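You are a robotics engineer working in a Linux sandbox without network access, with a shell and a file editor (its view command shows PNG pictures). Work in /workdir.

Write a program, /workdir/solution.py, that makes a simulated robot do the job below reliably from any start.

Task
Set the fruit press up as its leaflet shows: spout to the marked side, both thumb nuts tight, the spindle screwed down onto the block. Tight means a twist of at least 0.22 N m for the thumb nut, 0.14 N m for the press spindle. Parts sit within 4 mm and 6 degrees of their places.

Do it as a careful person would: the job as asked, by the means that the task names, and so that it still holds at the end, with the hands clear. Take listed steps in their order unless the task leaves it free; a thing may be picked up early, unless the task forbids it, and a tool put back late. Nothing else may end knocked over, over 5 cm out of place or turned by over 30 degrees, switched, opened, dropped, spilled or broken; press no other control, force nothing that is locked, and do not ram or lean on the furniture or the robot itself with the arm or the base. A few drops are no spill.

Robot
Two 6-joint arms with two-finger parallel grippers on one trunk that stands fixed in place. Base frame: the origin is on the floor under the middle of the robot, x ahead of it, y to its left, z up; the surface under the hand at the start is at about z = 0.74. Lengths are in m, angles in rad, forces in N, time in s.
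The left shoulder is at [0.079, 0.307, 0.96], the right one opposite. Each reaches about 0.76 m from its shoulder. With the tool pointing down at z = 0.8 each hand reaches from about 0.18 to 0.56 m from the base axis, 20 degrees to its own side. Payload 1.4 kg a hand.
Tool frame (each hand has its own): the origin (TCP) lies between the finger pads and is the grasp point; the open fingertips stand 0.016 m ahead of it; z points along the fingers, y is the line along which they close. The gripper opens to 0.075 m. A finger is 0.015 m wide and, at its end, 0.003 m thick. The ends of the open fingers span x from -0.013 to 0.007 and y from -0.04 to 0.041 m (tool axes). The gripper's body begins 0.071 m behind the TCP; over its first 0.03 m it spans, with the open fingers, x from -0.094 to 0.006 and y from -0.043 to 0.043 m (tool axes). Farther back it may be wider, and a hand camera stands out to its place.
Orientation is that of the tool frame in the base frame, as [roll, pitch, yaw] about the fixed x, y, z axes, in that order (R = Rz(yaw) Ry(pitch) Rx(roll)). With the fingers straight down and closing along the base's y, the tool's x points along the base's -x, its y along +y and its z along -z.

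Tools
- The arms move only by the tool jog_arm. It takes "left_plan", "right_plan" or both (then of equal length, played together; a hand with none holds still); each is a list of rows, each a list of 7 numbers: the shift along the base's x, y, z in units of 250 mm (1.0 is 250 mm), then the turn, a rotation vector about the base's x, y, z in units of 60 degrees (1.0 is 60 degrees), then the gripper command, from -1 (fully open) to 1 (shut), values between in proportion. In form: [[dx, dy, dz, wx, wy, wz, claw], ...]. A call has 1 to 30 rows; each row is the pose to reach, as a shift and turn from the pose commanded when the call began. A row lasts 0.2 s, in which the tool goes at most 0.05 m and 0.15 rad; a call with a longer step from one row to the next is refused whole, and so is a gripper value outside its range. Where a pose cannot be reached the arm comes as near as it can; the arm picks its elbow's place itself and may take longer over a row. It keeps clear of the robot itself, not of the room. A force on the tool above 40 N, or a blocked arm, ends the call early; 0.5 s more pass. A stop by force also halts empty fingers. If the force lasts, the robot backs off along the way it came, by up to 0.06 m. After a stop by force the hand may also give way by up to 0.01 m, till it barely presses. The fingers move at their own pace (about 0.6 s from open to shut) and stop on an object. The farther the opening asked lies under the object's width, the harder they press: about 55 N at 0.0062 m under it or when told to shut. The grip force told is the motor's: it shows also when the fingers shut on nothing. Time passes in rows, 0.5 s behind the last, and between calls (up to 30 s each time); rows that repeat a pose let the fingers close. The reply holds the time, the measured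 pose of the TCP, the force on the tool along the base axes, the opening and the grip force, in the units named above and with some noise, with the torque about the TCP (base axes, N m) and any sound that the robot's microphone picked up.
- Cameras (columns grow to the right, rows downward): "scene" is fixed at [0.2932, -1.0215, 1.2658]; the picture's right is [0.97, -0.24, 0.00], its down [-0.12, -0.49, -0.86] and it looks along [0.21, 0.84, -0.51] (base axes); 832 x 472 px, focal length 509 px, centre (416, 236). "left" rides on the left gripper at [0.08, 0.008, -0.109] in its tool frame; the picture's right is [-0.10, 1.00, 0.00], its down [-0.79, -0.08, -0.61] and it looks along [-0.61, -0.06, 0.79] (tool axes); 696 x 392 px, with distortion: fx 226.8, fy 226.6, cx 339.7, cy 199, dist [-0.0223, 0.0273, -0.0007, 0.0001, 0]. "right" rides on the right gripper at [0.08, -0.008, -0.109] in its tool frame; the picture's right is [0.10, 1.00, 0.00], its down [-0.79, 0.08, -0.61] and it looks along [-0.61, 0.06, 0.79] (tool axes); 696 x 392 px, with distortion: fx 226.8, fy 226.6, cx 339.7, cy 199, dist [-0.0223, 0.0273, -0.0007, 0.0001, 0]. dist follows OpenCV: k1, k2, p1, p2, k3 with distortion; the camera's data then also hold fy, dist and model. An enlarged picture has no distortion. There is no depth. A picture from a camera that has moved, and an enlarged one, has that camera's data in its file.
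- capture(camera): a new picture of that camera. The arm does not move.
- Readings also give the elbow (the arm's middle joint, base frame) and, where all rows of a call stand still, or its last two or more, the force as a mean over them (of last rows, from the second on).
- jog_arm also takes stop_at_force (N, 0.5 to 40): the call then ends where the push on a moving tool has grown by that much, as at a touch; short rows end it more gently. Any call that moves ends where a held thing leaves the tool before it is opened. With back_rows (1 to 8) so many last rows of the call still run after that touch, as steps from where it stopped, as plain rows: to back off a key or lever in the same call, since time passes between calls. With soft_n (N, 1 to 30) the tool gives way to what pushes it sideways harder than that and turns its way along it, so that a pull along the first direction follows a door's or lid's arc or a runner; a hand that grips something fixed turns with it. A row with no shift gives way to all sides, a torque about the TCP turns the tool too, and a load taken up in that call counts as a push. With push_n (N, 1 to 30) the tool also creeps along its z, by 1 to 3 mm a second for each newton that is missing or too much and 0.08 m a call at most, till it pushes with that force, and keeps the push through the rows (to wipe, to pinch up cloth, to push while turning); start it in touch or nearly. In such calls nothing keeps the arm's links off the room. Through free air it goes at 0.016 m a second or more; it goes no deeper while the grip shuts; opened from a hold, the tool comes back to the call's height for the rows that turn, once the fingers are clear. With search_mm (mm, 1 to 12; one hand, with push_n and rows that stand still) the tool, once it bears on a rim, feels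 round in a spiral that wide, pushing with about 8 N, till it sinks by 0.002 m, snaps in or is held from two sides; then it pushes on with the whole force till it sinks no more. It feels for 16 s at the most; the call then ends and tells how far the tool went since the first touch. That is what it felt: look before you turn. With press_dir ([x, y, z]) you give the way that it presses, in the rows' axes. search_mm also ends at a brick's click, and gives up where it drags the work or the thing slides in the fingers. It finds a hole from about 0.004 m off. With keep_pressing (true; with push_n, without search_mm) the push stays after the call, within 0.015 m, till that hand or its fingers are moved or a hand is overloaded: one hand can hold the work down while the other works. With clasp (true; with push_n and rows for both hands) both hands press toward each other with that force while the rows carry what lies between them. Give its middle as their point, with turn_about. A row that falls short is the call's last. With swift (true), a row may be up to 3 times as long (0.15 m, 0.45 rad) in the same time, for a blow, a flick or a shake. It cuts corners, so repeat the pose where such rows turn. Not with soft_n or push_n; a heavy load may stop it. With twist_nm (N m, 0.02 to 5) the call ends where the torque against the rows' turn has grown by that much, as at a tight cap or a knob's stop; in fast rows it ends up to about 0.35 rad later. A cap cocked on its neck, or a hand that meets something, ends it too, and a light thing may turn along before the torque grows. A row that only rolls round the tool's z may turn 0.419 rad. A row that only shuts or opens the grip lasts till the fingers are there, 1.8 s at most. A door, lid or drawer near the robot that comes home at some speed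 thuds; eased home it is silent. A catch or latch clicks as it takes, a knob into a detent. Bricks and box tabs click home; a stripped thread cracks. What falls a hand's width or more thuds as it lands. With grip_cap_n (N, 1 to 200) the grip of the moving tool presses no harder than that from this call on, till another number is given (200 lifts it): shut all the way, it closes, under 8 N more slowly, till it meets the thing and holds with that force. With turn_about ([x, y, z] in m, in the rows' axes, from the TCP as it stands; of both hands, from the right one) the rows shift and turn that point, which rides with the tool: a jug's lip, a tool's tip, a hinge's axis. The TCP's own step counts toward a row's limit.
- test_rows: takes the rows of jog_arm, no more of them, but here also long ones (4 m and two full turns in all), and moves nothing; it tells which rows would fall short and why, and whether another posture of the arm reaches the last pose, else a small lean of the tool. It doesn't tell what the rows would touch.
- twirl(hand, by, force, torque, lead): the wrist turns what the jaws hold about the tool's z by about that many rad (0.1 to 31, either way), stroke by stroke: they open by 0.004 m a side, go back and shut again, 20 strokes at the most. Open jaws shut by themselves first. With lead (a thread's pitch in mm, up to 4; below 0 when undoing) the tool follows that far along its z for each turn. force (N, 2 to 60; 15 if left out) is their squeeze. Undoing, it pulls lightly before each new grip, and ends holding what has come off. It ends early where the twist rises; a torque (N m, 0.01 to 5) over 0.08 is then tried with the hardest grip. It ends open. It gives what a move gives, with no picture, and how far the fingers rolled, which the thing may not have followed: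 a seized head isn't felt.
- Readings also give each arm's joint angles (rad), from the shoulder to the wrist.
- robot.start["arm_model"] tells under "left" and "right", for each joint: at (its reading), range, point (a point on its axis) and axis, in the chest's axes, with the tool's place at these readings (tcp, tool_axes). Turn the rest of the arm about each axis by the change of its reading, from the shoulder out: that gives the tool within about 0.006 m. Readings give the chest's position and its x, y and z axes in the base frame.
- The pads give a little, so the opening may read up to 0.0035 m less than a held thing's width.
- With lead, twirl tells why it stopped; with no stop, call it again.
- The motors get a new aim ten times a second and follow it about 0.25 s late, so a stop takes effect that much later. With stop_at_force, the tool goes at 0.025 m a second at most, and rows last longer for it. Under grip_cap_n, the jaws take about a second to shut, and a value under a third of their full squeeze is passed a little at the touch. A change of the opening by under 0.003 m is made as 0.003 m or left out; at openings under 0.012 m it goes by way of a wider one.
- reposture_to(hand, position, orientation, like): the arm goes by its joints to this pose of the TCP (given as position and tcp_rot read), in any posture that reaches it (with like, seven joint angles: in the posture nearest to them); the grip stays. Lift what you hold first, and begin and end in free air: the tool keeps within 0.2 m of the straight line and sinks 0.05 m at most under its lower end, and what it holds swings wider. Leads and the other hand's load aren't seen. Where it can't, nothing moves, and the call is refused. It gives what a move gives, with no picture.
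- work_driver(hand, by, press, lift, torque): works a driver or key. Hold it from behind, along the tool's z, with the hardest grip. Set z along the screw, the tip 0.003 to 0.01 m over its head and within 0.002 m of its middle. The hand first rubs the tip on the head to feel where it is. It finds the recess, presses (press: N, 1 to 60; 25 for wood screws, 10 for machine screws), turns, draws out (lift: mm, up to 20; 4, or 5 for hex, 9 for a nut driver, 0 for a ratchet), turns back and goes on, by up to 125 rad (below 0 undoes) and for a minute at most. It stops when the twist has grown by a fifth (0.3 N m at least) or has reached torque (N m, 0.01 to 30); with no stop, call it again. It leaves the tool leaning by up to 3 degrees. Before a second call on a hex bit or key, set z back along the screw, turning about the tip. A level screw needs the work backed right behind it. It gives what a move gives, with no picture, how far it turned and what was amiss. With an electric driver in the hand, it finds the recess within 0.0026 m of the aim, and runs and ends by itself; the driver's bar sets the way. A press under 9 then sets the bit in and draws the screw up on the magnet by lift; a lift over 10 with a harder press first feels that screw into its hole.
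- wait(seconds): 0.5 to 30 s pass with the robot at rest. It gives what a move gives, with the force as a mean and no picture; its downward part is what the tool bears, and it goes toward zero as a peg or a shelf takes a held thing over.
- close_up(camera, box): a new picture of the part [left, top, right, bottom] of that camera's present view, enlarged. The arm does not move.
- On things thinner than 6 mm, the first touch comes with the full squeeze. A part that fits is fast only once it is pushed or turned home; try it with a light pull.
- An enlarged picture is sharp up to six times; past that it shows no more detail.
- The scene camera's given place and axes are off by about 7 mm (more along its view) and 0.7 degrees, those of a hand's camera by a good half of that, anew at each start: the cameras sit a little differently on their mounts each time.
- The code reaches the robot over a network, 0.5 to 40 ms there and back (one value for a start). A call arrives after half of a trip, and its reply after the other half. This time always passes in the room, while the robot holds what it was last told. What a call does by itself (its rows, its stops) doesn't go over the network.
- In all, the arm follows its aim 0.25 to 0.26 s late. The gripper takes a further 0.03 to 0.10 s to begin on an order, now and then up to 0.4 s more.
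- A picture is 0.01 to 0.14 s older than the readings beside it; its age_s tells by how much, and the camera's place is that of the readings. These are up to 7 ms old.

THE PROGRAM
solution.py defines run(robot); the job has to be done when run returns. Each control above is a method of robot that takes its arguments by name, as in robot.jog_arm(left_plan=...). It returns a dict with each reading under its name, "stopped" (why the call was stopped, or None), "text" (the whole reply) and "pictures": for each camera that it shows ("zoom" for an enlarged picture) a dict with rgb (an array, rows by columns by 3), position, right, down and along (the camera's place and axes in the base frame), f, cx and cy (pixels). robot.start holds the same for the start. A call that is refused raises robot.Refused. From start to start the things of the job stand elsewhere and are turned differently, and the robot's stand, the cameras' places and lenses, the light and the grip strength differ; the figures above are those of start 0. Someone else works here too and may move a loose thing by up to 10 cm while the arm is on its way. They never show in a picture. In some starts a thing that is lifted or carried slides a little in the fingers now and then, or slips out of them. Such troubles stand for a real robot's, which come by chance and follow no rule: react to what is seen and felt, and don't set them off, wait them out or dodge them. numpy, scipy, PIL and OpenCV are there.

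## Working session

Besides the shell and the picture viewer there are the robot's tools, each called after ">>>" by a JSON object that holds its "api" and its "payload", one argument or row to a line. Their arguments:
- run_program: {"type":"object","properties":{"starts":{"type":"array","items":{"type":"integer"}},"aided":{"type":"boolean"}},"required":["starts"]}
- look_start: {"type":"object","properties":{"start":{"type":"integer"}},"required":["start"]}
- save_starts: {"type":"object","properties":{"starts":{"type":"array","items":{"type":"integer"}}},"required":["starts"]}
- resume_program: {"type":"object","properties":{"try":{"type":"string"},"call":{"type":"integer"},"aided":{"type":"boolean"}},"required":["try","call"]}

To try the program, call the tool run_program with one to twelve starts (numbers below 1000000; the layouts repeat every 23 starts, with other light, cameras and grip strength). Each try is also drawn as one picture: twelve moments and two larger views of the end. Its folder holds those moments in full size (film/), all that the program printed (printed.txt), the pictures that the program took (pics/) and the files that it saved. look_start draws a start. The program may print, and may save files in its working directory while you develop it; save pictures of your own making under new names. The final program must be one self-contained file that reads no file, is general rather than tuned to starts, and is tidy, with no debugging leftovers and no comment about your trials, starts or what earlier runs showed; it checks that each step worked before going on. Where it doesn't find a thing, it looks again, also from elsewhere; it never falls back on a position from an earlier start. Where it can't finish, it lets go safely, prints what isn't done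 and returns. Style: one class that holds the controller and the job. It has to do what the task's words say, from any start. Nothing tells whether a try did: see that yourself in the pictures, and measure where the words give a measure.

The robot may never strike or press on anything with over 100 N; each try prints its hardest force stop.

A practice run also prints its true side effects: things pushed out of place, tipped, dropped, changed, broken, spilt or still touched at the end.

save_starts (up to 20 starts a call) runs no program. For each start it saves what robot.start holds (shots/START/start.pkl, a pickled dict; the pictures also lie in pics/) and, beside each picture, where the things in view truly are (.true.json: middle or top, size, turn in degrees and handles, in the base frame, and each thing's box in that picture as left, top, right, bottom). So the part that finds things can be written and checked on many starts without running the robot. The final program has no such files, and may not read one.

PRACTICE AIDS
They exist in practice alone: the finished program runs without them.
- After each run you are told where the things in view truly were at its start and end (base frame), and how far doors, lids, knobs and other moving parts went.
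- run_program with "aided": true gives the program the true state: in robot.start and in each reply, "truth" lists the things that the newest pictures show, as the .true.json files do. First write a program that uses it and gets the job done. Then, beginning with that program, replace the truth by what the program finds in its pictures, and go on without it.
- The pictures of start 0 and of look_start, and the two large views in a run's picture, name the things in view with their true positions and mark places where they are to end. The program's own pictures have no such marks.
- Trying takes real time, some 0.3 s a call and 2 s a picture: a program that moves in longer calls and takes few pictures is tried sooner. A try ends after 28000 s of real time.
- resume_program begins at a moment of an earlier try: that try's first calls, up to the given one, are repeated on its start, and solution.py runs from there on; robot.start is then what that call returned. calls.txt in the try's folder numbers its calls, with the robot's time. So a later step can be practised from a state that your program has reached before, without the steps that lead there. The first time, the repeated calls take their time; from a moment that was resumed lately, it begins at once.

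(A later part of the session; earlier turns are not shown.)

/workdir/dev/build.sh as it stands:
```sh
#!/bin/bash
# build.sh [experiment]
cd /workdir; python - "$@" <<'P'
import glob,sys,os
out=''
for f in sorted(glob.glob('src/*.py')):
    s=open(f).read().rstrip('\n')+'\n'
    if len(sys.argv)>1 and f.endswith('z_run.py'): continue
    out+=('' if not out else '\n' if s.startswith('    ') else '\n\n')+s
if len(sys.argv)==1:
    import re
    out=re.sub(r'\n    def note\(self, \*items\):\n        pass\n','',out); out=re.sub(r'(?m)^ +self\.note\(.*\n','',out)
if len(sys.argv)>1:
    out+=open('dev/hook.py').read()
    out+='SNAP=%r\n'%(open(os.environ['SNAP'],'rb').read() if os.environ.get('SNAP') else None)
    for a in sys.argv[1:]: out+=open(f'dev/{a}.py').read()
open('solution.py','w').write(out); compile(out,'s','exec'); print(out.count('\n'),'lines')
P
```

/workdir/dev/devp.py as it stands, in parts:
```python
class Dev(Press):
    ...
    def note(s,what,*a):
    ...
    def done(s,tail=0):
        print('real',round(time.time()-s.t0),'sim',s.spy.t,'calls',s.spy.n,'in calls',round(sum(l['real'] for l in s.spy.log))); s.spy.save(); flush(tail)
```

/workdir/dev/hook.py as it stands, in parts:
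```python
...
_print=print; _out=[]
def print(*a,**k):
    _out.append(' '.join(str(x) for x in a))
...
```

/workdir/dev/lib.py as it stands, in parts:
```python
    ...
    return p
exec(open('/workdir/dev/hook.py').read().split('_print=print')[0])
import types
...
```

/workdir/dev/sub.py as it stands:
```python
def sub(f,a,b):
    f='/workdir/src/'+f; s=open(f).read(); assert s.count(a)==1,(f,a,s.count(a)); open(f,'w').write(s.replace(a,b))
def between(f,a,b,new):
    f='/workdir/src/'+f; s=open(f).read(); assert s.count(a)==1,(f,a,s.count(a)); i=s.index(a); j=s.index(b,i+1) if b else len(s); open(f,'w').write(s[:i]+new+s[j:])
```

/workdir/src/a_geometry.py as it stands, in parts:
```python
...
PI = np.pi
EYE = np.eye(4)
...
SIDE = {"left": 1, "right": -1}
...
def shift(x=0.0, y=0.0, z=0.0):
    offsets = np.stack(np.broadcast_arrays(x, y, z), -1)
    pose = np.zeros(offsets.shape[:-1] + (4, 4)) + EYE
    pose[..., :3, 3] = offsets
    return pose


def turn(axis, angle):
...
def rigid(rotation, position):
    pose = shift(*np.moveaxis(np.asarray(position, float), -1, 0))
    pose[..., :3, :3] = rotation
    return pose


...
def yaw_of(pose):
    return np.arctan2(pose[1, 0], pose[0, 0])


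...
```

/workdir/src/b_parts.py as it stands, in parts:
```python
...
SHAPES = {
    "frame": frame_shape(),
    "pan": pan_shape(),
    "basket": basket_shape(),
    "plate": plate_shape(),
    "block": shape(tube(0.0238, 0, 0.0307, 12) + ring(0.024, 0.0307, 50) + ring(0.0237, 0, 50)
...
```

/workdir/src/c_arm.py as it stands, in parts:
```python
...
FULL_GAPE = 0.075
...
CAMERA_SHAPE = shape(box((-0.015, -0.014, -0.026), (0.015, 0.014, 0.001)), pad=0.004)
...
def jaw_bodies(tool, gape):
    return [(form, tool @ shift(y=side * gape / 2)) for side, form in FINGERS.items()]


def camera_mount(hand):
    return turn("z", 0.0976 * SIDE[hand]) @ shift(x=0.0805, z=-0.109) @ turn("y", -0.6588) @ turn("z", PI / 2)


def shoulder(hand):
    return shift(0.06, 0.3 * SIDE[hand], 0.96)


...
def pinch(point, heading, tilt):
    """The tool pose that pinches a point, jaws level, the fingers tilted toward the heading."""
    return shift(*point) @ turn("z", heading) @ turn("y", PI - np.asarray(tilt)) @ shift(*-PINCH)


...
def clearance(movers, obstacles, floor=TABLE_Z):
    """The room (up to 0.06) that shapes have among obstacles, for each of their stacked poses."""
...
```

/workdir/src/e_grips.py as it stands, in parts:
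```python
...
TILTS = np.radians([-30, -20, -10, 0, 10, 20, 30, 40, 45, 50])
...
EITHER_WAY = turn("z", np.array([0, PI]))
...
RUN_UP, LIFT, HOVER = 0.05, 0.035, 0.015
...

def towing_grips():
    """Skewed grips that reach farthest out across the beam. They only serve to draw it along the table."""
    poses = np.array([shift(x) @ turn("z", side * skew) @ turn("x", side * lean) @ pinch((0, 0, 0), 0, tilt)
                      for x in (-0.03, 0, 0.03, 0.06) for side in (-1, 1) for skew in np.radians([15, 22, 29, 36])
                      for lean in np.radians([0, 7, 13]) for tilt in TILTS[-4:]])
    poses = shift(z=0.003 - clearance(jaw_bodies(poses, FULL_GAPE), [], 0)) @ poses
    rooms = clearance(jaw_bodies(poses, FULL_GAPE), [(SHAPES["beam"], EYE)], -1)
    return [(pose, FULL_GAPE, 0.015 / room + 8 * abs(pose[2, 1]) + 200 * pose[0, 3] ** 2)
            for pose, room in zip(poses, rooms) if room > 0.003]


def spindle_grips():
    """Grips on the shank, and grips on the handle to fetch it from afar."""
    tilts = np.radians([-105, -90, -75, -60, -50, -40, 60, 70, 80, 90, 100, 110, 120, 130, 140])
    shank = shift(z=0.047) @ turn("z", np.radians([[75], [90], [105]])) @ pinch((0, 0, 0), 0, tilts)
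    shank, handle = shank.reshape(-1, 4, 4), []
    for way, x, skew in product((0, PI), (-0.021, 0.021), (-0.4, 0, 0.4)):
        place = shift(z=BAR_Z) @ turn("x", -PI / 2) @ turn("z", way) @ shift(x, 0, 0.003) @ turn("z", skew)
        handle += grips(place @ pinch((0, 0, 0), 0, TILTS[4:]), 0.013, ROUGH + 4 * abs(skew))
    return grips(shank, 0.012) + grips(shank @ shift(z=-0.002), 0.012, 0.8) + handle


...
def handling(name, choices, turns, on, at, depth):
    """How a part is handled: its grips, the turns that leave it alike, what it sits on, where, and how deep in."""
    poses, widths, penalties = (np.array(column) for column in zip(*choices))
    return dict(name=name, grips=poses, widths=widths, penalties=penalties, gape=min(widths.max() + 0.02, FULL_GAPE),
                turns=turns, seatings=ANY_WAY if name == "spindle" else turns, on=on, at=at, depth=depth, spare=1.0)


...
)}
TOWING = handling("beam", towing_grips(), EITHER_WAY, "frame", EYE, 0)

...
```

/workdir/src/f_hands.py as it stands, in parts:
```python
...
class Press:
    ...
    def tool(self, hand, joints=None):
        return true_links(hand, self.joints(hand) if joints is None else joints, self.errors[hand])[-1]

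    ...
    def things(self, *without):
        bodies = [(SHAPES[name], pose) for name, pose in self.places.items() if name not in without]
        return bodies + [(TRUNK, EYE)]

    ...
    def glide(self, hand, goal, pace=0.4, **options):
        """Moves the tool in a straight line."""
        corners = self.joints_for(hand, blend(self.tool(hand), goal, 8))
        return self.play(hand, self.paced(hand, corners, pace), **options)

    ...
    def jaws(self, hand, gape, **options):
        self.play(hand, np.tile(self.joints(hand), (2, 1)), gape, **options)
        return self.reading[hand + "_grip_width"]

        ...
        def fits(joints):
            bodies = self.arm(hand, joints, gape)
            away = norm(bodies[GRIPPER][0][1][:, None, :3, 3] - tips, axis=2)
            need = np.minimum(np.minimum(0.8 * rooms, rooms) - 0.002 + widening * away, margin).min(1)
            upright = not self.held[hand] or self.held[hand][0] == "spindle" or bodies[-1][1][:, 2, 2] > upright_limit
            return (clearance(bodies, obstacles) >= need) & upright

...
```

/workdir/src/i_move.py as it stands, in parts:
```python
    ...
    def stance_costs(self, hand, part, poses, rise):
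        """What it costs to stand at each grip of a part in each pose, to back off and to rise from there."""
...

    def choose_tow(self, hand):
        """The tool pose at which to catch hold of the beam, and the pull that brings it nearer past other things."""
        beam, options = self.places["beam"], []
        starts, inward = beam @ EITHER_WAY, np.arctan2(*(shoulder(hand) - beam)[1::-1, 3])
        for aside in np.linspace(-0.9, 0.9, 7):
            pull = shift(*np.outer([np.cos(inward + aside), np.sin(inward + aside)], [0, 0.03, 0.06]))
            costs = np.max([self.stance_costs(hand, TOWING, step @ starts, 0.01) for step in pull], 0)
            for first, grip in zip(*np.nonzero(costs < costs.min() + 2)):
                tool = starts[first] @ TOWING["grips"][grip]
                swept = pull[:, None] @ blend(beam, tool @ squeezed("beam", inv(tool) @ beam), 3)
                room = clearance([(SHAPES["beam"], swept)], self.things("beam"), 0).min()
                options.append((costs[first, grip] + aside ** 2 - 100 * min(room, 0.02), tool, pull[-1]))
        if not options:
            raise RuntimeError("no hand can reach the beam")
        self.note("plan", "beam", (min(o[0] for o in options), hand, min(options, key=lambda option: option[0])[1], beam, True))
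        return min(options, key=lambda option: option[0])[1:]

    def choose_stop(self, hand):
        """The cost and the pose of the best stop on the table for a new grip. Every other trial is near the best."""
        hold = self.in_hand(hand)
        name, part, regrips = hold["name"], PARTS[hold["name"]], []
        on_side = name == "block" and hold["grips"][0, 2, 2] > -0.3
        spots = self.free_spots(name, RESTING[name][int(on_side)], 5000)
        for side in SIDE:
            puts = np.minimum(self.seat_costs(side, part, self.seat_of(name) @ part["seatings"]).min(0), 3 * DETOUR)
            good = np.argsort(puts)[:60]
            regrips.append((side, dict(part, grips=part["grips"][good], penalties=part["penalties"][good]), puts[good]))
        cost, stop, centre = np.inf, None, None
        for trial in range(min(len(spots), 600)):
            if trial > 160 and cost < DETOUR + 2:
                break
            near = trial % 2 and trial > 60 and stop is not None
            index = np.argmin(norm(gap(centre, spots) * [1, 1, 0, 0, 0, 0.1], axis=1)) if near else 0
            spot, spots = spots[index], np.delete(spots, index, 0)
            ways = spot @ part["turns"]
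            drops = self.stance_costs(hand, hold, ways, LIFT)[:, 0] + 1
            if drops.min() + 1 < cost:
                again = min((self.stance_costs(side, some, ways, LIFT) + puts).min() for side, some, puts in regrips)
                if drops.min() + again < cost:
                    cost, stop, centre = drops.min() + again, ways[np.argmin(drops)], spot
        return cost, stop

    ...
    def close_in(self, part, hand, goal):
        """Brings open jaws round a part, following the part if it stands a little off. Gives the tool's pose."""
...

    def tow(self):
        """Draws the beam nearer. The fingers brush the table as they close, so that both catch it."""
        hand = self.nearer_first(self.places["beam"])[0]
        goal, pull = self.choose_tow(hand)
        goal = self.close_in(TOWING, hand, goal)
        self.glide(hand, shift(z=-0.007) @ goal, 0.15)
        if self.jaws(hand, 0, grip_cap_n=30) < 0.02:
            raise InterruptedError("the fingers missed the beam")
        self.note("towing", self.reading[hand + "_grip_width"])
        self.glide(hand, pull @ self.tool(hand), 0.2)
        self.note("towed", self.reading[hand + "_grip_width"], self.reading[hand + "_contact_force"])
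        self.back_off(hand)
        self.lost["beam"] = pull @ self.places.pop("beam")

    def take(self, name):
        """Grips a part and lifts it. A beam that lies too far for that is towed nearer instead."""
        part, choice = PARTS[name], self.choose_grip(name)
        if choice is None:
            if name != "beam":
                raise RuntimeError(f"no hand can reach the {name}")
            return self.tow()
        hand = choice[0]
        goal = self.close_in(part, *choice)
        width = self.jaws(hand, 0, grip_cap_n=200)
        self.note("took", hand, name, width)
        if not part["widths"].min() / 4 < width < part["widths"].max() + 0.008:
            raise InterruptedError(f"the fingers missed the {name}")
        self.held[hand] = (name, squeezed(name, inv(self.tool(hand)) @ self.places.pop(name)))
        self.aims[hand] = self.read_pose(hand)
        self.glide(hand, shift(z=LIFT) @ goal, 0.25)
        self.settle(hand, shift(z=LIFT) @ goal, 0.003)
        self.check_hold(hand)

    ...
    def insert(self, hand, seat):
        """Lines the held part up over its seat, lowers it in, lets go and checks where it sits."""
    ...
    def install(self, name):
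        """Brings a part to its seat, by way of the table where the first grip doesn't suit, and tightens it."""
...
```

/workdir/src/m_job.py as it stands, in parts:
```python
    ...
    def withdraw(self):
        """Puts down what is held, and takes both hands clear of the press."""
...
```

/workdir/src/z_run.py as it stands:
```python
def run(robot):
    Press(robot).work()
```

```bash
cd /workdir; sed -n 110,219p src/a_geometry.py; cat src/c_arm.py; cat dev/t11.py; cat dev/sub.py; cat dev/mksnap.py
```

```text
def line(start, end, count, place=EYE):
    start, end = apply(place, [start, end])
    points = start + (np.arange(count)[:, None] + 0.5) / count * (end - start)
    return [("edge", points, np.tile(unit(end - start), (count, 1)))]


def tube(radius, low, high, count=0, place=EYE, bore=-1.0):
    """A cylinder along z, with count points on each of its two outlines."""
    return [("tube", inv(place), radius, low, high, bore, count)]


def hull(corners):
    corners = np.array(corners, float)
    mesh = ConvexHull(corners)
    return [("hull", np.unique(mesh.equations.round(7), axis=0), corners[mesh.simplices])]


def box(low, high, counts=None):
    spans = np.array([low, high], float).T
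    corners = [(x, y, z) for x in spans[0] for y in spans[1] for z in spans[2]]
    parts = hull(corners)
    for axis, count in enumerate(counts or ()):
        for corner in corners:
            if count and corner[axis] == low[axis]:
                inset = np.eye(3)[axis] * 0.003
                parts += line(corner + inset, np.where(inset > 0, high, corner) - inset, count)
    return parts


def skin(solid):
    """Balls (x, y, z, radius) that stand for a solid when it is checked for clearance."""
    if solid[0] == "hull":
        weights = np.array([(a, b, 24 - a - b) for a in range(25) for b in range(25 - a)]) / 24
        points = (weights @ solid[2]).reshape(-1, 3)
        points = points[np.unique((points / 0.014).round(), axis=0, return_index=True)[1]]
        sides = np.linspace(solid[2], np.roll(solid[2], 1, axis=1), 4).reshape(-1, 3)
        points = np.unique(np.vstack([sides, points]).round(5), axis=0)
        return np.c_[points, np.zeros(len(points))]
    _, local, radius, low, high, _, _ = solid
    if high - low > 2.2 * radius:
        heights = np.linspace(low + radius, high - radius, int((high - low) / radius) + 1)
        return np.c_[apply(inv(local), np.outer(heights, [0, 0, 1])), 0 * heights + radius]
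    heights = np.linspace(low, high, int((high - low) / 0.03) + 2)
    points = np.vstack([ring(radius, z, int(radius * 450) + 4, inv(local))[0][1] for z in heights])
    return np.c_[points, np.zeros(len(points))]


def shape(parts, pad=0.0):
    edges = [part for part in parts if part[0] == "edge"] or [("edge", np.zeros((0, 3)), np.zeros((0, 3)))]
    solids = [part for part in parts if part[0] != "edge"]
    points = np.vstack([edge[1] for edge in edges])
    balls = np.vstack([skin(solid) for solid in solids]) + [0, 0, 0, pad] if solids else np.c_[points, 0 * points[:, 0]]
    middle = (balls[:, :3].min(0) + balls[:, :3].max(0)) / 2
    return dict(points=points, tangents=np.vstack([edge[2] for edge in edges]), solids=solids, balls=balls,
                middle=middle, radius=(norm(balls[:, :3] - middle, axis=1) + balls[:, 3]).max())


def distance(form, points):
    """How far points (in the shape's axes) are from the shape; below zero inside it."""
    result = np.full(len(points), np.inf)
    for solid in form["solids"]:
        if solid[0] == "hull":
            away = (points @ solid[1][:, :3].T + solid[1][:, 3]).max(1)
        else:
            _, local, radius, low, high, bore, _ = solid
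            x, y, z = apply(local, points).T
            sides = np.array([np.maximum(np.hypot(x, y) - radius, bore - np.hypot(x, y)),
                              np.maximum(low - z, z - high)])
            away = np.hypot(*np.maximum(sides, 0)) + np.minimum(sides.max(0), 0)
        result = np.minimum(result, away)
    return result


def hidden(form, eye, points, pad):
    """Which points (in the shape's axes) the shape, grown by pad, hides from the eye."""
    result = np.zeros(len(points), bool)
    for solid in form["solids"]:
        if solid[0] == "hull":
            outside = points @ solid[1][:, :3].T + solid[1][:, 3] - pad
            rate = (eye - points) @ solid[1][:, :3].T + 1e-12
            enter = np.where(rate < 0, -outside / rate, 0).max(1)
            leave = np.where(rate > 0, -outside / rate, 1).min(1)
            result |= np.maximum(enter, 0) < np.minimum(leave, 1)
        else:
            _, local, radius, low, high, bore, _ = solid
            start = apply(local, points)
            ray = apply(local, eye) - start + 1e-12
            ends = np.clip((np.array([[low - pad], [high + pad]]) - start[:, 2]) / ray[:, 2], 0, 1)
            enter, leave = ends.min(0), ends.max(0)
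            nearest = -(start[:, :2] * ray[:, :2]).sum(1) / (ray[:, :2] ** 2).sum(1)
            steps = np.array([np.clip(nearest, enter, leave), enter, leave])
            off_axis = norm(start[:, :2] + steps[..., None] * ray[:, :2], axis=2)
            result |= (enter < leave) & (off_axis[0] < radius + pad) & (off_axis[1:].max(0) > bore - pad)
    return result


def contours(form, eye):
    """Points and tangents of the shape's edges, with the outlines of its cylinders for this eye."""
    points, tangents = [form["points"]], [form["tangents"]]
    for solid in form["solids"]:
        if solid[0] == "tube" and solid[6]:
            _, local, radius, low, high, _, count = solid
            x, y, _ = apply(local, eye)[0]
            angles = np.arctan2(y, x) + np.repeat([-1, 1], count) * np.arccos(radius / max(np.hypot(x, y), radius))
            heights = np.tile(low + (high - low) * (np.arange(count) + 0.5) / count, 2)
            points.append(apply(inv(local), np.c_[radius * np.cos(angles), radius * np.sin(angles), heights]))
            tangents.append(np.tile(local[2, :3], (2 * count, 1)))
    return np.vstack(points), np.vstack(tangents)


# The arm. Joints: base, shoulder, elbow, wrist pitch, wrist swing, roll.

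LINKS = (("z", (0.02, 0, 0)), ("y", (0, 0, 0.264)), ("y", (-0.06, 0, 0.245)),
         ("y", (0, 0, 0.074)), ("x", (0, 0, 0)), ("z", (0.044, 0, 0.1663)))
STRAIGHT = np.arctan2(0.06, 0.245)
LOWEST = np.array([-2.5, -1.536, STRAIGHT, -1.536, -1.45, -2.059])
HIGHEST = np.array([2.5, 2.059, 3.054, 1.536, 1.45, 2.059])
# An arm's errors: six zero errors, six sags, the shift and turn of its stand, the turn of its camera.
USUAL_ERRORS = np.array([0] * 6 + [0, 0.03, -0.02, 0.09, 0.07, 0] + [0, 0, 0, 0, -0.015, 0] + [0] * 3)
ERROR_SPREAD = np.array([0.003, 0.015, 0.02, 0.07, 0.04, 0.05, 0.001, 0.015, 0.03, 0.05, 0.07, 0.001,
                         0.015, 0.007, 0.007, 0.006, 0.009, 0.007, 0.007, 0.007, 0.007])
FULL_GAPE = 0.075
PINCH = np.array([-0.001, 0, 0.009])


def finger(side):
    tip = [(0.006, 0, 0.016), (-0.004, 0, 0.016), (0.006, 0.0035, 0.016), (-0.004, 0.003, 0.016)]
    knee = [(0.007, 0, -0.0145), (-0.034, 0, -0.0145), (0.007, 0.0074, -0.0145), (-0.034, 0.007, -0.0145)]
    root = [(0.007, 0.003, -0.066), (0.007, 0.027, -0.066), (0.007, 0.022, -0.05), (-0.094, 0, -0.066),
            (-0.094, 0.018, -0.066), (-0.094, 0, -0.046), (-0.094, 0.018, -0.046), (-0.045, 0.027, -0.066)]
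    return shape(hull(np.multiply(tip + knee, [1, side, 1])) + hull(np.multiply(knee + root, [1, side, 1])))


def fingertips():
    """The outlines of the open fingers as the hand's camera sees them."""
    strokes = [((0.006, 0.0035, 0.015), (0.007, 0.00735, -0.0145), 20),
               ((0.007, 0.00735, -0.0145), (0.007, 0.0133, -0.03), 12),
               ((-0.0025, 0, 0.015), (-0.0209, 0, -0.005), 16),
               ((0.006, 0.0007, 0.016), (0.006, 0.0023, 0.016), 4)]
    return shape([edge for side in (-1, 1) for start, end, count in strokes
                  for edge in line(start, end, count, np.diag([1, side, 1, 1]) @ shift(y=FULL_GAPE / 2))])


FINGERS = {side: finger(side) for side in (-1, 1)}
FINGERTIPS = fingertips()
ARM_SHAPES = {
    1: shape(tube(0.038, 0.06, 0.29)),
    2: shape(tube(0.035, 0.02, 0.27, place=shift(x=-0.06))),
    3: shape(tube(0.036, -0.04, 0.06) + tube(0.038, -0.115, -0.02, place=shift(z=0.07) @ ACROSS)),
    6: shape(box((-0.094, -0.043, -0.086), (0.006, 0.043, -0.06)) + tube(0.03, -0.2, -0.075, place=shift(x=-0.044))
             + tube(0.018, -0.125, -0.075, place=shift(x=-0.086))
             + tube(0.008, -0.02, 0.065, place=shift(z=-0.116) @ ACROSS), pad=0.004),
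}
CAMERA_SHAPE = shape(box((-0.015, -0.014, -0.026), (0.015, 0.014, 0.001)), pad=0.004)
GRIPPER, BARE_ARM, LOAD = slice(3, 6), slice(0, 7), slice(7, None)
TRUNK = shape(box((-0.08, -0.46, 0.8), (0.183, 0.46, 0.868)) + tube(0.035, 0.8, 1.6, place=shift(x=-0.02)))
WALL = shape(box((-3, 0, -3), (3, 3, 3)))


def jaw_bodies(tool, gape):
    return [(form, tool @ shift(y=side * gape / 2)) for side, form in FINGERS.items()]


def camera_mount(hand):
    return turn("z", 0.0976 * SIDE[hand]) @ shift(x=0.0805, z=-0.109) @ turn("y", -0.6588) @ turn("z", PI / 2)


def shoulder(hand):
    return shift(0.06, 0.3 * SIDE[hand], 0.96)


def links(hand, joints):
    """The frames of the six joints and of the tool."""
    pose, frames = shoulder(hand), []
    for index, (axis, reach) in enumerate(LINKS):
        frames.append(pose @ turn(axis, joints[..., index]))
        pose = frames[-1] @ shift(*reach)
    return frames + [pose]


def solve(hand, tool):
    """The joint angles for a tool pose; the elbow comes out straight where it is out of reach."""
    wrist = apply(tool, -np.array(LINKS[5][1]))[..., 0, :] - shoulder(hand)[:3, 3]
    base = np.arctan2(wrist[..., 1], wrist[..., 0])
    axes = turn("z", -base) @ tool
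    pitch = np.arctan2(axes[..., 0, 2], axes[..., 2, 2]) % (2 * PI)
    out = np.hypot(wrist[..., 0], wrist[..., 1]) - 0.02 - 0.074 * np.sin(pitch)
    up = wrist[..., 2] - 0.074 * np.cos(pitch)
    upper, fore = 0.264, np.hypot(0.06, 0.245)
    bend = np.arccos(np.clip((out ** 2 + up ** 2 - upper ** 2 - fore ** 2) / (2 * upper * fore), -1, 1))
    lift = np.arctan2(out, up) - np.arctan2(fore * np.sin(bend), upper + fore * np.cos(bend))
    elbow = bend + STRAIGHT
    return np.stack([base, lift, elbow, pitch - lift - elbow, -np.arcsin(np.clip(axes[..., 1, 2], -1, 1)),
                     np.arctan2(axes[..., 1, 0], axes[..., 1, 1])], -1)


def slack(joints):
    """How far an arm is from its joints' ends and from being stretched, where it can't be steered."""
    return np.minimum(np.minimum(joints - LOWEST, HIGHEST - joints).min(-1), 0.45 * (joints[..., 2] - STRAIGHT) ** 2)


def levers(frames):
    """The lever of the hand's weight about each joint."""
    weight = apply(frames[5], (0, 0, 0.04))[..., 0, :]
    return np.stack([-np.cross(frame[..., :3, "xyz".index(axis)], weight - frame[..., :3, 3])[..., 2]
                     for frame, (axis, _) in zip(frames, LINKS)], -1)


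def pinch(point, heading, tilt):
    """The tool pose that pinches a point, jaws level, the fingers tilted toward the heading."""
    return shift(*point) @ turn("z", heading) @ turn("y", PI - np.asarray(tilt)) @ shift(*-PINCH)


def sagged(hand, joints, errors):
    """By how much the joints stand off their readings: zero errors, and sag under the hand's weight."""
    return errors[:6] + errors[6:12] * levers(links(hand, joints))


def stand(hand, errors):
    return nudge(shoulder(hand), errors[12:18]) @ inv(shoulder(hand))


def true_links(hand, joints, errors):
    """The frames of the joints and of the tool where they truly are at these readings."""
    return stand(hand, errors) @ np.array(links(hand, joints + sagged(hand, joints, errors)))


def clearance(movers, obstacles, floor=TABLE_Z):
    """The room (up to 0.06) that shapes have among obstacles, for each of their stacked poses."""
    points = np.concatenate([apply(poses, form["balls"][:, :3]) for form, poses in movers], -2)
    radii = np.concatenate([form["balls"][:, 3] for form, _ in movers])
    room = np.minimum(points[..., 2] - floor, 0.06 + radii)
    squares = np.einsum("...i,...i", points, points)
    for form, pose in obstacles:
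        middle = apply(pose, form["middle"])[0]
        near = squares - 2 * points @ middle + middle @ middle < (form["radius"] + 0.06 + radii) ** 2
        if near.any():
            room[near] = np.minimum(room[near], distance(form, apply(inv(pose), points[near])))
    return (room - radii).min(-1)


def lazy_path(lengths, passable):
    """The shortest way from node 0 to node 1 whose edges are all passable, or None."""
    checked = set()
    while True:
        total, previous = dijkstra(csr_matrix(lengths), indices=1, return_predecessors=True)
        if np.isinf(total[0]):
            return None
        path = [0]
        while path[-1] != 1:
            path.append(previous[path[-1]])
        fresh = [edge for edge in zip(path, path[1:]) if edge not in checked]
        barred = [edge for edge in fresh if not passable(*edge)]
        if not barred:
            return path
        checked.update(fresh)
        for a, b in barred:
            lengths[a, b] = lengths[b, a] = 0
from lib import *
import types
T=json.load(open('truth.json'))
only=os.environ.get('ONLY','').split(',')
for st in map(int,sys.argv[1:]):
    start=pickle.load(open(f'../shots/{st}/start.pkl','rb')); P=Press(types.SimpleNamespace(start=start)); P.errors={h:USUAL_ERRORS for h in SIDE}
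    P.places=true_places(T[str(st)]); P.places.setdefault('frame',shift(.495,-.25,.74)@turn('z',-PI/2)); P.bench=P.places['frame']; P.fence=(.5,-1); out=[]; t=time.time(); cost=[]
    for y in np.arange(.21,.4,.01):
        Lf=P.places['frame']@shift(.05,y,0)
        if clearance([(SHAPES[n],p) for n,p in P.places.items()],[(SHAPES['leaflet'],Lf)],0)>.015: break
    P.places['leaflet']=Lf; out.append(f'y{y:.2f}')
    P.note=lambda w,n,b: cost.append(b[0])
    for n in PARTS:
        if n not in P.places or (only[0] and n not in only): P.places[n]=P.seat_of(n); continue
        o=n+':'
        for k in range(5):
            try:
                c=P.choose_grip(n)
                if c is None and n=='beam':
                    Tl,pull=P.choose_tow(P.nearer_first(P.places[n])[0]); o+=f'TOW{cost[-1]:.1f} '; P.places[n]=pull@P.places[n]; continue
                if c is None: raise RuntimeError
                h,Tl=c
            except RuntimeError as e: o+='FAIL'; P.places[n]=P.seat_of(n); break
            o+=f'{h[0]}{cost[-1]:.1f}/{np.degrees(np.arccos(-Tl[2,2])):.0f} '
            P.held[h]=(n,squeezed(n,inv(Tl)@P.places.pop(n)))
            try: b,final=P.choose_end(h); o+=f'({cost[-1]:.1f}) '
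            except RuntimeError as e: o+='FAIL2'; final=True
            P.held[h]=None; P.places[n]=b
            if final and n in THREADS:
                try: w=P.sweep(n); o+=f'S{w[0][0]}{np.degrees(w[1]):.0f}/{np.degrees(w[3]):.0f}/{cost[-1]:.1f} '
                except RuntimeError: o+='FAILS'
            if final: break
        out.append(o)
    print(st,' '.join(out),round(time.time()-t),flush=True)
def sub(f,a,b):
    f='/workdir/src/'+f; s=open(f).read(); assert s.count(a)==1,(f,a,s.count(a)); open(f,'w').write(s.replace(a,b))
def between(f,a,b,new):
    f='/workdir/src/'+f; s=open(f).read(); assert s.count(a)==1,(f,a,s.count(a)); i=s.index(a); j=s.index(b,i+1) if b else len(s); open(f,'w').write(s[:i]+new+s[j:])
from lib import *
run,n=sys.argv[1],int(sys.argv[2]); P,L=restore(run,n)
assert [l for l in L if l['n']==n][0]['name']=='close_up'
l=[l for l in L if l['n']==n][0]
pl=dict(P.places)
if l.get('fit') and l['tag']=='look' and l['fit'][3]>.5: pl[l['fit'][0]]=l['fit'][2]
rd=l['extra']['reading']
d=dict(places=pl,errors=P.errors,mounts=P.mounts,held=P.held,gape=P.gape,bench=pl['frame'],fence=(.5,-1),n=n,reading=rd,
  lenses={h:{k:(v if k!='rgb' else np.zeros(v.shape[:2]+(0,))) for k,v in p.items()} for h,p in P.lenses.items()})
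pickle.dump(d,open('/tmp/snap.pkl','wb')); print(list(pl))
```

```bash
cd /workdir; grep -n -E "beam" runs/030_start81/dev.txt | grep -E "plan|look|Trying|tow|Giving" | cut -c1-190 | head -40; grep -l towing runs/*/dev.txt
```

```text
46:[75 94s] look right beam 0.93 [-4.2, 4.8, 2.8, 0.0, -0.0, 0.0] vs true [-0.6, 0.2, -1.3, -0.4, 0.0, 179.8]
316:[395 428s] plan beam left cost inf final tilt 30 heading -83 at [-0.06  -0.     0.012]
317:[395 428s] plan beam right cost 4.67 final tilt 42 heading -54 at [-0.03   -0.      0.0218]
318:[398 452s] look right beam 0.33 [21.3, -16.2, 5.5, 0.0, -0.0, -5.1] vs true [-8.2, -78.9, 4.2, -0.4, -0.0, 175.7]
319:Trying again: the beam is not where it was
320:[402 457s] look right beam 0.21 [43.9, -2.3, 0.8, 0.0, 0.0, 1.6] vs true [2.3, -91.9, -0.4, 0.4, 0.0, -178.6]
321:[404 462s] look right beam 0.22 [40.3, -3.5, 1.3, 0.0, -0.0, 2.2] vs true [-1.2, -93.1, -0.0, 0.4, 0.1, -178.1]
322:[407 471s] look left beam 0.47 [47.7, 2.4, 1.4, 0.1, 0.1, -2.2] vs true [6.1, -87.1, 0.1, -0.3, -0.1, 177.6]
324:[413 482s] look right beam 0.94 [-0.4, 1.4, -0.3, -0.1, -0.0, 0.0] vs true [-0.6, 4.1, -0.9, -0.0, -0.5, 179.7]
325:[413 482s] plan beam left cost inf final tilt 30 heading -84 at [-0.06  -0.     0.012]
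326:[413 482s] plan beam right cost 2.04 final tilt 52 heading 74 at [-0.     -0.      0.0218]
327:[415 489s] look right beam 0.81 [0.2, -4.8, -0.2, 0.1, 0.1, -0.3] vs true [-0.4, -0.6, -1.1, 0.2, -0.6, 179.4]
328:[417 490s] look right beam 0.81 [-0.9, 3.2, -0.2, -0.0, 0.1, 0.1] vs true [-1.3, 2.6, -1.3, 0.4, -0.6, 179.6]
337:[430 508s] look right beam 0.9 [18.0, 3.7, 0.7, -0.1, -0.1, -8.5] vs true [-0.3, 3.4, -0.6, -0.2, 0.5, -180.0]
338:[430 508s] plan beam left cost inf final tilt 30 heading -92 at [-0.06   0.     0.012]
339:[430 508s] plan beam right cost 2.09 final tilt 51 heading 73 at [ 0.03   -0.      0.0218]
340:[432 514s] look right beam 0.82 [0.4, -4.9, -0.2, 0.0, -0.1, -0.3] vs true [0.1, -1.4, -0.8, 0.1, -0.6, 179.8]
341:[434 516s] look right beam 0.79 [-0.8, 3.3, -1.0, 0.0, -0.0, 0.1] vs true [-0.7, 1.9, -1.7, 0.0, -0.6, 179.9]
351:[448 533s] look right beam 0.88 [15.0, 2.0, 1.7, -0.1, 0.0, -0.1] vs true [-0.7, 2.9, -0.0, -0.1, 0.5, -179.2]
352:[448 533s] plan beam left cost inf final tilt 30 heading -93 at [-0.06   0.     0.012]
353:[448 533s] plan beam right cost 3.5 final tilt 51 heading 65 at [0.03   0.     0.0218]
354:[450 538s] look right beam 0.85 [0.2, -2.8, -1.5, 0.1, 0.2, -0.5] vs true [-0.5, 0.0, -1.5, -0.3, 0.6, -179.8]
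355:[452 540s] look right beam 0.82 [-0.9, 2.1, 0.5, -0.1, 0.1, 0.2] vs true [-1.5, 2.2, -1.0, -0.5, 0.5, -179.5]
364:[465 556s] look right beam 0.91 [17.0, 3.8, 0.4, 0.0, -0.1, -7.4] vs true [-0.5, 5.1, -0.6, -0.3, 0.5, -179.9]
365:[465 556s] plan beam left cost inf final tilt 30 heading -100 at [-0.06   0.     0.012]
366:[465 556s] plan beam right cost 3.61 final tilt 51 heading 58 at [0.03   0.     0.0218]
367:[467 561s] look right beam 0.83 [-1.3, -4.9, -1.2, 0.0, 0.1, -0.2] vs true [-1.7, 0.2, -1.8, 0.4, -0.6, 179.8]
368:[469 563s] look right beam 0.81 [-0.2, 1.2, 0.3, -0.1, 0.1, -0.0] vs true [-2.0, 1.4, -1.5, 0.6, -0.4, 179.8]
373:[478 575s] look right beam 0.89 [19.2, 2.6, 2.3, -0.0, -0.1, -9.6] vs true [-0.8, 3.1, 0.7, -0.4, 0.5, -179.8]
374:[478 575s] plan beam left cost inf final tilt 30 heading -110 at [-0.06  -0.     0.012]
375:Giving up: no hand can reach the beam. Not done: beam, nut 1, nut 2, spindle.
runs/020_start17/dev.txt
runs/021_start1/dev.txt
runs/021_start13/dev.txt
runs/021_start15/dev.txt
runs/022_start24/dev.txt
runs/022_start27/dev.txt
runs/022_start38/dev.txt
runs/022_start40/dev.txt
runs/023_start46/dev.txt
runs/024_start47/dev.txt
runs/024_start58/dev.txt
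runs/029_start61/dev.txt
runs/029_start63/dev.txt
runs/029_start69/dev.txt
runs/029_start70/dev.txt
runs/030_start81/dev.txt
runs/030_start84/dev.txt
```

```bash
cd /workdir; rm -rf /tmp/src_bak8; cp -r src /tmp/src_bak8; cat > /tmp/ed.py <<'E'
import sys; sys.path.insert(0,'/workdir/dev')
from sub import *
between('e_grips.py','def towing_grips():','def spindle_grips','''def towing_hooks():
    """Poses at which the shut fingers reach over the beam and down behind it, on the side of its y."""
    poses = np.array([pinch((x, 0, 0), PI / 2 + skew, tilt) for x in (-0.08, -0.06, -0.04, 0.04, 0.06, 0.08)
                      for skew in np.radians(range(-60, 61, 15)) for tilt in TILTS[-5:]])
    poses = shift(z=0.004 - clearance(jaw_bodies(poses, 0), [], 0)) @ poses
    ways = shift(y=np.arange(0.02, 0.07, 0.002))[:, None] @ poses
    bodies = jaw_bodies(ways, 0) + [(CAMERA_SHAPE, ways @ camera_mount(hand)) for hand in SIDE]
    free = clearance(bodies, [(SHAPES["beam"], EYE)], -1) > 0.006
    return [(way[np.argmax(fits)], 0, 0) for way, fits in zip(ways.swapaxes(0, 1), free.T) if fits.any()]


''')
sub('e_grips.py','TOWING = handling("beam", towing_grips(), EITHER_WAY, "frame", EYE, 0)','TOWING = dict(handling("beam", towing_hooks(), EITHER_WAY, "frame", EYE, 0), gape=0.0)')
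between('i_move.py','    def choose_tow(self','    def choose_stop','''    def choose_tow(self):
        """The hand and tool pose to hook the beam with, the pull, and where that will swing the beam to."""
        options = []
        for hand, length in product(SIDE, (0.04, 0.07)):
            beam = max(self.places["beam"] @ EITHER_WAY, key=lambda way: (way - shoulder(hand))[:3, 3] @ way[:3, 1])
            pulls = rigid(np.eye(3), np.outer([0, -length / 2, -length], beam[:3, 1]))
            costs = self.stance_costs(hand, TOWING, pulls @ beam, 0.01).max(0)
            for hook in np.flatnonzero(costs < costs.min() + 2):
                x = TOWING["grips"][hook, 0, 3]
                pivot = shift(-0.08 * np.sign(x))
                swept = beam @ pivot @ turn("z", np.array([0.5, 1]) * length / (pivot[0, 3] - x)) @ inv(pivot)
                room = clearance([(SHAPES["beam"], swept)], self.things("beam"), 0).min()
                cost = costs[hook] + 30 * norm((swept[-1] - shoulder(hand))[:2, 3]) - 200 * min(room, 0.02)
                options.append((cost, hand, beam @ TOWING["grips"][hook], pulls[-1], swept[-1]))
        if not options:
            raise RuntimeError("no hand can reach the beam")
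        self.note("plan", "beam", (*min(options, key=lambda option: option[0])[:3], beam, True))
        return min(options, key=lambda option: option[0])[1:]

''')
between('i_move.py','    def tow(self):','    def take(self','''    def tow(self):
        """Hooks the shut fingers behind the beam and draws it nearer."""
        hand, goal, pull, end = self.choose_tow()
        goal = self.close_in(TOWING, hand, goal)
        self.note("towing", self.tool(hand)[:3, 3])
        self.glide(hand, pull @ goal, 0.2)
        self.note("towed", self.tool(hand)[:3, 3], self.reading[hand + "_contact_force"], end[:3, 3], np.degrees(yaw_of(end)))
        self.glide(hand, pull @ goal @ shift(x=-0.005, z=-RUN_UP), 0.3)
        self.jaws(hand, FULL_GAPE)
        self.lost["beam"] = end
        del self.places["beam"]

''')
E
python /tmp/ed.py; cat dev/lib.py | head -30; sed -i 's/Tl,pull=P.choose_tow(P.nearer_first(P.places\[n\])\[0\]); o+=f.TOW{cost\[-1\]:.1f} .; P.places\[n\]=pull@P.places\[n\]; continue/h,Tl,pull,end=P.choose_tow(); o+=f"TOW{h[0]}{cost[-1]:.1f}x{(inv(P.places[n])@Tl)[0,3]:.2f}t{np.degrees(np.arccos(-Tl[2,2])):.0f}p{norm(pull[:3,3]):.2f} "; P.places[n]=end; continue/' dev/t11.py; dev/build.sh devp e10; cd dev; ONLY=beam OMP_NUM_THREADS=1 python t11.py 0 1 4 12 13 15 17
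```

```text
import glob,sys,os,pickle,json,time
import numpy as np
np.set_printoptions(precision=4,suppress=True,linewidth=170)
def source(upto='z'):
    return '\n\n'.join(open(f).read().rstrip('\n')+'\n' for f in sorted(glob.glob('/workdir/src/*.py')) if os.path.basename(f)[0]<=upto)
exec(compile(source(),'sol','exec'))
from rlog import load
from mont import mont
def readpose(r,h): return rigid(Rotation.from_euler('xyz',r[h+'_tcp_rot']).as_matrix(), r[h+'_position'])
CAM0={h:rigid(np.array([[-0.0974*s,-0.787,-0.6092],[0.9953,-0.077*s,-0.0597*s],[0,-0.6122,0.7907]]),(0.0801,0.0079*s,-0.109)) for h,s in SIDE.items()}
for h in CAM0: CAM0[h][:3,:3]=Rotation.from_matrix(CAM0[h][:3,:3]).as_matrix()
def loadpic(l):
    p=dict(l['pic']); p['rgb']=cv2.imread(p['file'])[...,::-1].copy()
    if 'dist' in p:
        K=np.array([[p['f'],0,p['cx']-.5],[0,p['fy'],p['cy']-.5],[0,0,1]]); K2=K.copy(); K2[1,1]=p['f']; p['rgb']=cv2.undistort(p['rgb'],K,np.array(p['dist'],float),None,K2)
    p['tensors']={}; p['features']=features(p['rgb']); p['hand']=l['args']['camera']; p['read']=l['read']; p['centre']=np.array([p['cx'],p['cy']])-.5
    p['pose']=rigid(np.array([p['right'],p['down'],p['along']],float).T,p['position'])
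    if p['hand']!='scene': p['pose']=readpose(l['read'],p['hand'])@CAM0[p['hand']]
    return p
def draw(pic,items,bodies=(),k=2,crop=True,r=16):
    im=cv2.resize(np.ascontiguousarray(pic['rgb'][...,::-1]),None,fx=k,fy=k,interpolation=cv2.INTER_CUBIC); allp=[]
    for j,(form,pose) in enumerate(items):
        _,uv,_=outline(pic,form,pose,list(bodies)+[it for i,it in enumerate(items) if i!=j]); uv=(uv+.5)*k-.5; allp.append(uv)
        for p in uv: cv2.circle(im,(int(p[0]*16),int(p[1]*16)),r,[(255,255,0),(0,255,0),(255,0,255)][j%3],-1,cv2.LINE_AA,4)
    allp=np.vstack(allp)
    if crop and len(allp):
        a=np.maximum(allp.min(0)-25,0).astype(int); b=(allp.max(0)+25).astype(int); im=im[a[1]:b[1],a[0]:b[0]]
    return im
def truepose(t):
    c=np.array(t['centre'],float); Y=turn('z',np.radians(t['yaw']))
1986 lines
0 y0.21 beam:r6.8/12 (3.8) r2.2/20 (1.3)  11
1 y0.21 beam:TOWr17.3x-0.08t50p0.04 r7.7/12 (3.8) r2.1/20 (1.2)  13
4 y0.21 beam:r7.4/12 (3.8) r2.1/20 (1.2)  10
12 y0.21 beam:TOWr16.0x0.08t50p0.04 l6.3/50 (4.8) r2.6/10 (1.7)  14
13 y0.21 beam:r7.4/23 (1.1)  1
15 y0.21 beam:TOWr14.8x-0.04t50p0.07 r2.3/50 (0.9)  2
17 y0.21 beam:TOWr14.4x-0.08t50p0.04 r7.3/12 (4.8) r3.2/30 (1.8)  8
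```

```bash
cd /workdir; cat > dev/e16.py <<'E'
def run(robot):
    p=Dev(robot); note=p.note
    def n2(w,*a):
        note(w,*a)
        if w in('towing','towed'): print('TRUE',[(t['centre'],t['yaw'],t['tilt']) for t in p.spy.truth if t['name']=='cross beam'])
    p.note=n2
    try:
        p.install('beam'); print('DONE')
    except Exception: print(traceback.format_exc())
    finally:
        for l in _out:
            if any(k in l for k in('TRUE','tow','plan','Trying','text','stopped','Trace','DONE','took','seated')): _print(l[:200] if l[:5]!='Trace' else l[-400:])
        p.withdraw(); p.done(1)
E
for r in 029_start61 029_start63 029_start69 029_start70 030_start84 024_start58 022_start27; do echo $r; grep -B6 -m1 towing runs/$r/dev.txt | grep plan | cut -c1-120| head -1; done; cd dev; python mksnap.py 030_start81 413; cd ..; SNAP=/tmp/snap.pkl dev/build.sh devp e16
```

```text
029_start61
029_start63
029_start69
029_start70
030_start84
024_start58
022_start27
[400 456s] plan beam left cost inf final tilt 30 heading -114 at [-0.06   0.     0.012]
['frame', 'leaflet', 'rest', 'nut 1', 'nut 2', 'spindle', 'pan', 'basket', 'plate', 'block', 'beam']
1988 lines
```

>>> {"api": "resume_program", "payload": {
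  "try": "030_start81",
  "call": 413,
  "aided": true
}}

```text
start 81: the program ran to its end; ended at 664 s after 130 calls; force stops 0; side effects: none; picture: runs/033_start81/film.png
truly, at the start (base frame, m): juice pan middle [0.493, -0.011, 0.751], turned 94.0 degrees; slatted press basket middle [0.319, -0.383, 0.782], turned -12.0 degrees; pressing plate middle [0.334, 0.12, 0.754], turned 88.0 degrees; packing block middle [0.311, -0.024, 0.756], turned 129.0 degrees; cross beam middle [0.632, -0.149, 0.751], turned 97.0 degrees; thumb nut middle [0.483, -0.47, 0.793], turned -107.0 degrees; thumb nut middle [0.468, -0.518, 0.793], turned -107.0 degrees; press spindle middle [0.555, -0.73, 0.748], turned -166.0 degrees; press frame middle [0.495, -0.25, 0.833], turned -90.0 degrees; spindle rest middle [0.467, -0.523, 0.761], turned -107.0 degrees
truly, at the end (base frame, m): juice pan middle [0.479, -0.251, 0.777], turned -90.0 degrees; slatted press basket middle [0.494, -0.252, 0.812], turned 135.0 degrees; pressing plate middle [0.495, -0.251, 0.846], turned 27.0 degrees; packing block middle [0.494, -0.25, 0.86], turned 96.0 degrees; cross beam middle [0.494, -0.25, 0.907], turned -90.0 degrees; thumb nut middle [0.483, -0.47, 0.793], turned -107.0 degrees; thumb nut middle [0.468, -0.518, 0.793], turned -107.0 degrees; press spindle middle [0.555, -0.73, 0.748], turned -166.0 degrees; clay seedling pot middle [0.05, 0.605, 0.964], turned 0.0 degrees; press frame middle [0.495, -0.25, 0.833], turned -90.0 degrees; spindle rest middle [0.467, -0.523, 0.761], turned -107.0 degrees; clay seedling pot middle [-0.1, 0.605, 0.964], turned 0.0 degrees
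[413 0s] plan beam left cost inf final tilt 30 heading -84 at [-0.06  -0.     0.012]
[413 0s] plan beam right cost 17.76 final tilt 50 heading -9 at [0.06   0.05   0.0139]
  [419] text: the right forearm leant on something, up to 4 N
  [420] text: the right forearm leant on something, up to 9 N
  [421] text: the right forearm leant on something, up to 7 N
  [422] text: the right forearm leant on something, up to 9 N
  [423] text: the right forearm leant on something, up to 10 N
  [424] text: the right forearm leant on something, up to 8 N
  [425] text: the right forearm leant on something, up to 8 N
Trying again: something holds the right hand up
  [426] text: the right forearm leant on something, up to 9 N
  [427] text: the right forearm leant on something, up to 9 N
  [428] text: the right forearm leant on something, up to 9 N
[430 506s] plan beam left cost inf final tilt 30 heading -84 at [-0.06  -0.     0.012]
[430 506s] plan beam right cost 17.43 final tilt 50 heading -9 at [0.06   0.05   0.0139]
  [437] text: the right forearm leant on something, up to 4 N
  [438] text: the right forearm leant on something, up to 8 N
  [439] text: the right forearm leant on something, up to 12 N
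[439 518s] towing [ 0.7222 -0.1081  0.7566]
TRUE [([0.673, -0.059, 0.751], 96.0, 0)]
  [440] text: the right forearm leant on something, up to 7 N
[440 522s] towed [ 0.6939 -0.114   0.7596] [6.6, 3.2, 2.5] [ 0.6496 -0.0525  0.7395] -100.4149
TRUE [([0.665, -0.06, 0.751], 90.0, 0)]
[448 536s] plan beam right cost 6.43 final tilt 50 heading 79 at [0.045 0.    0.012]
[462 553s] took right beam 0.0357
[467 559s] plan beam right cost 3.78 stage [ 0.3367 -0.1137] tilt 50 heading 86 at 
[480 588s] plan beam right cost 1.98 final tilt 10 heading 85 at [ 0.    -0.     0.012]
[491 602s] took right beam 0.0358
[494 605s] plan beam right cost 1.2 final tilt 9 heading -91 at 
[541 656s] seated beam ([-1.0, -0.5, 1.0, -0.2, -0.0, 0.1], 'vs true [0.0, -0.5, 1.0, 0.1, -0.3, -179.9]', 'z', 0.157)
DONE
real 250 sim 664.0 calls 543 in calls 229
```

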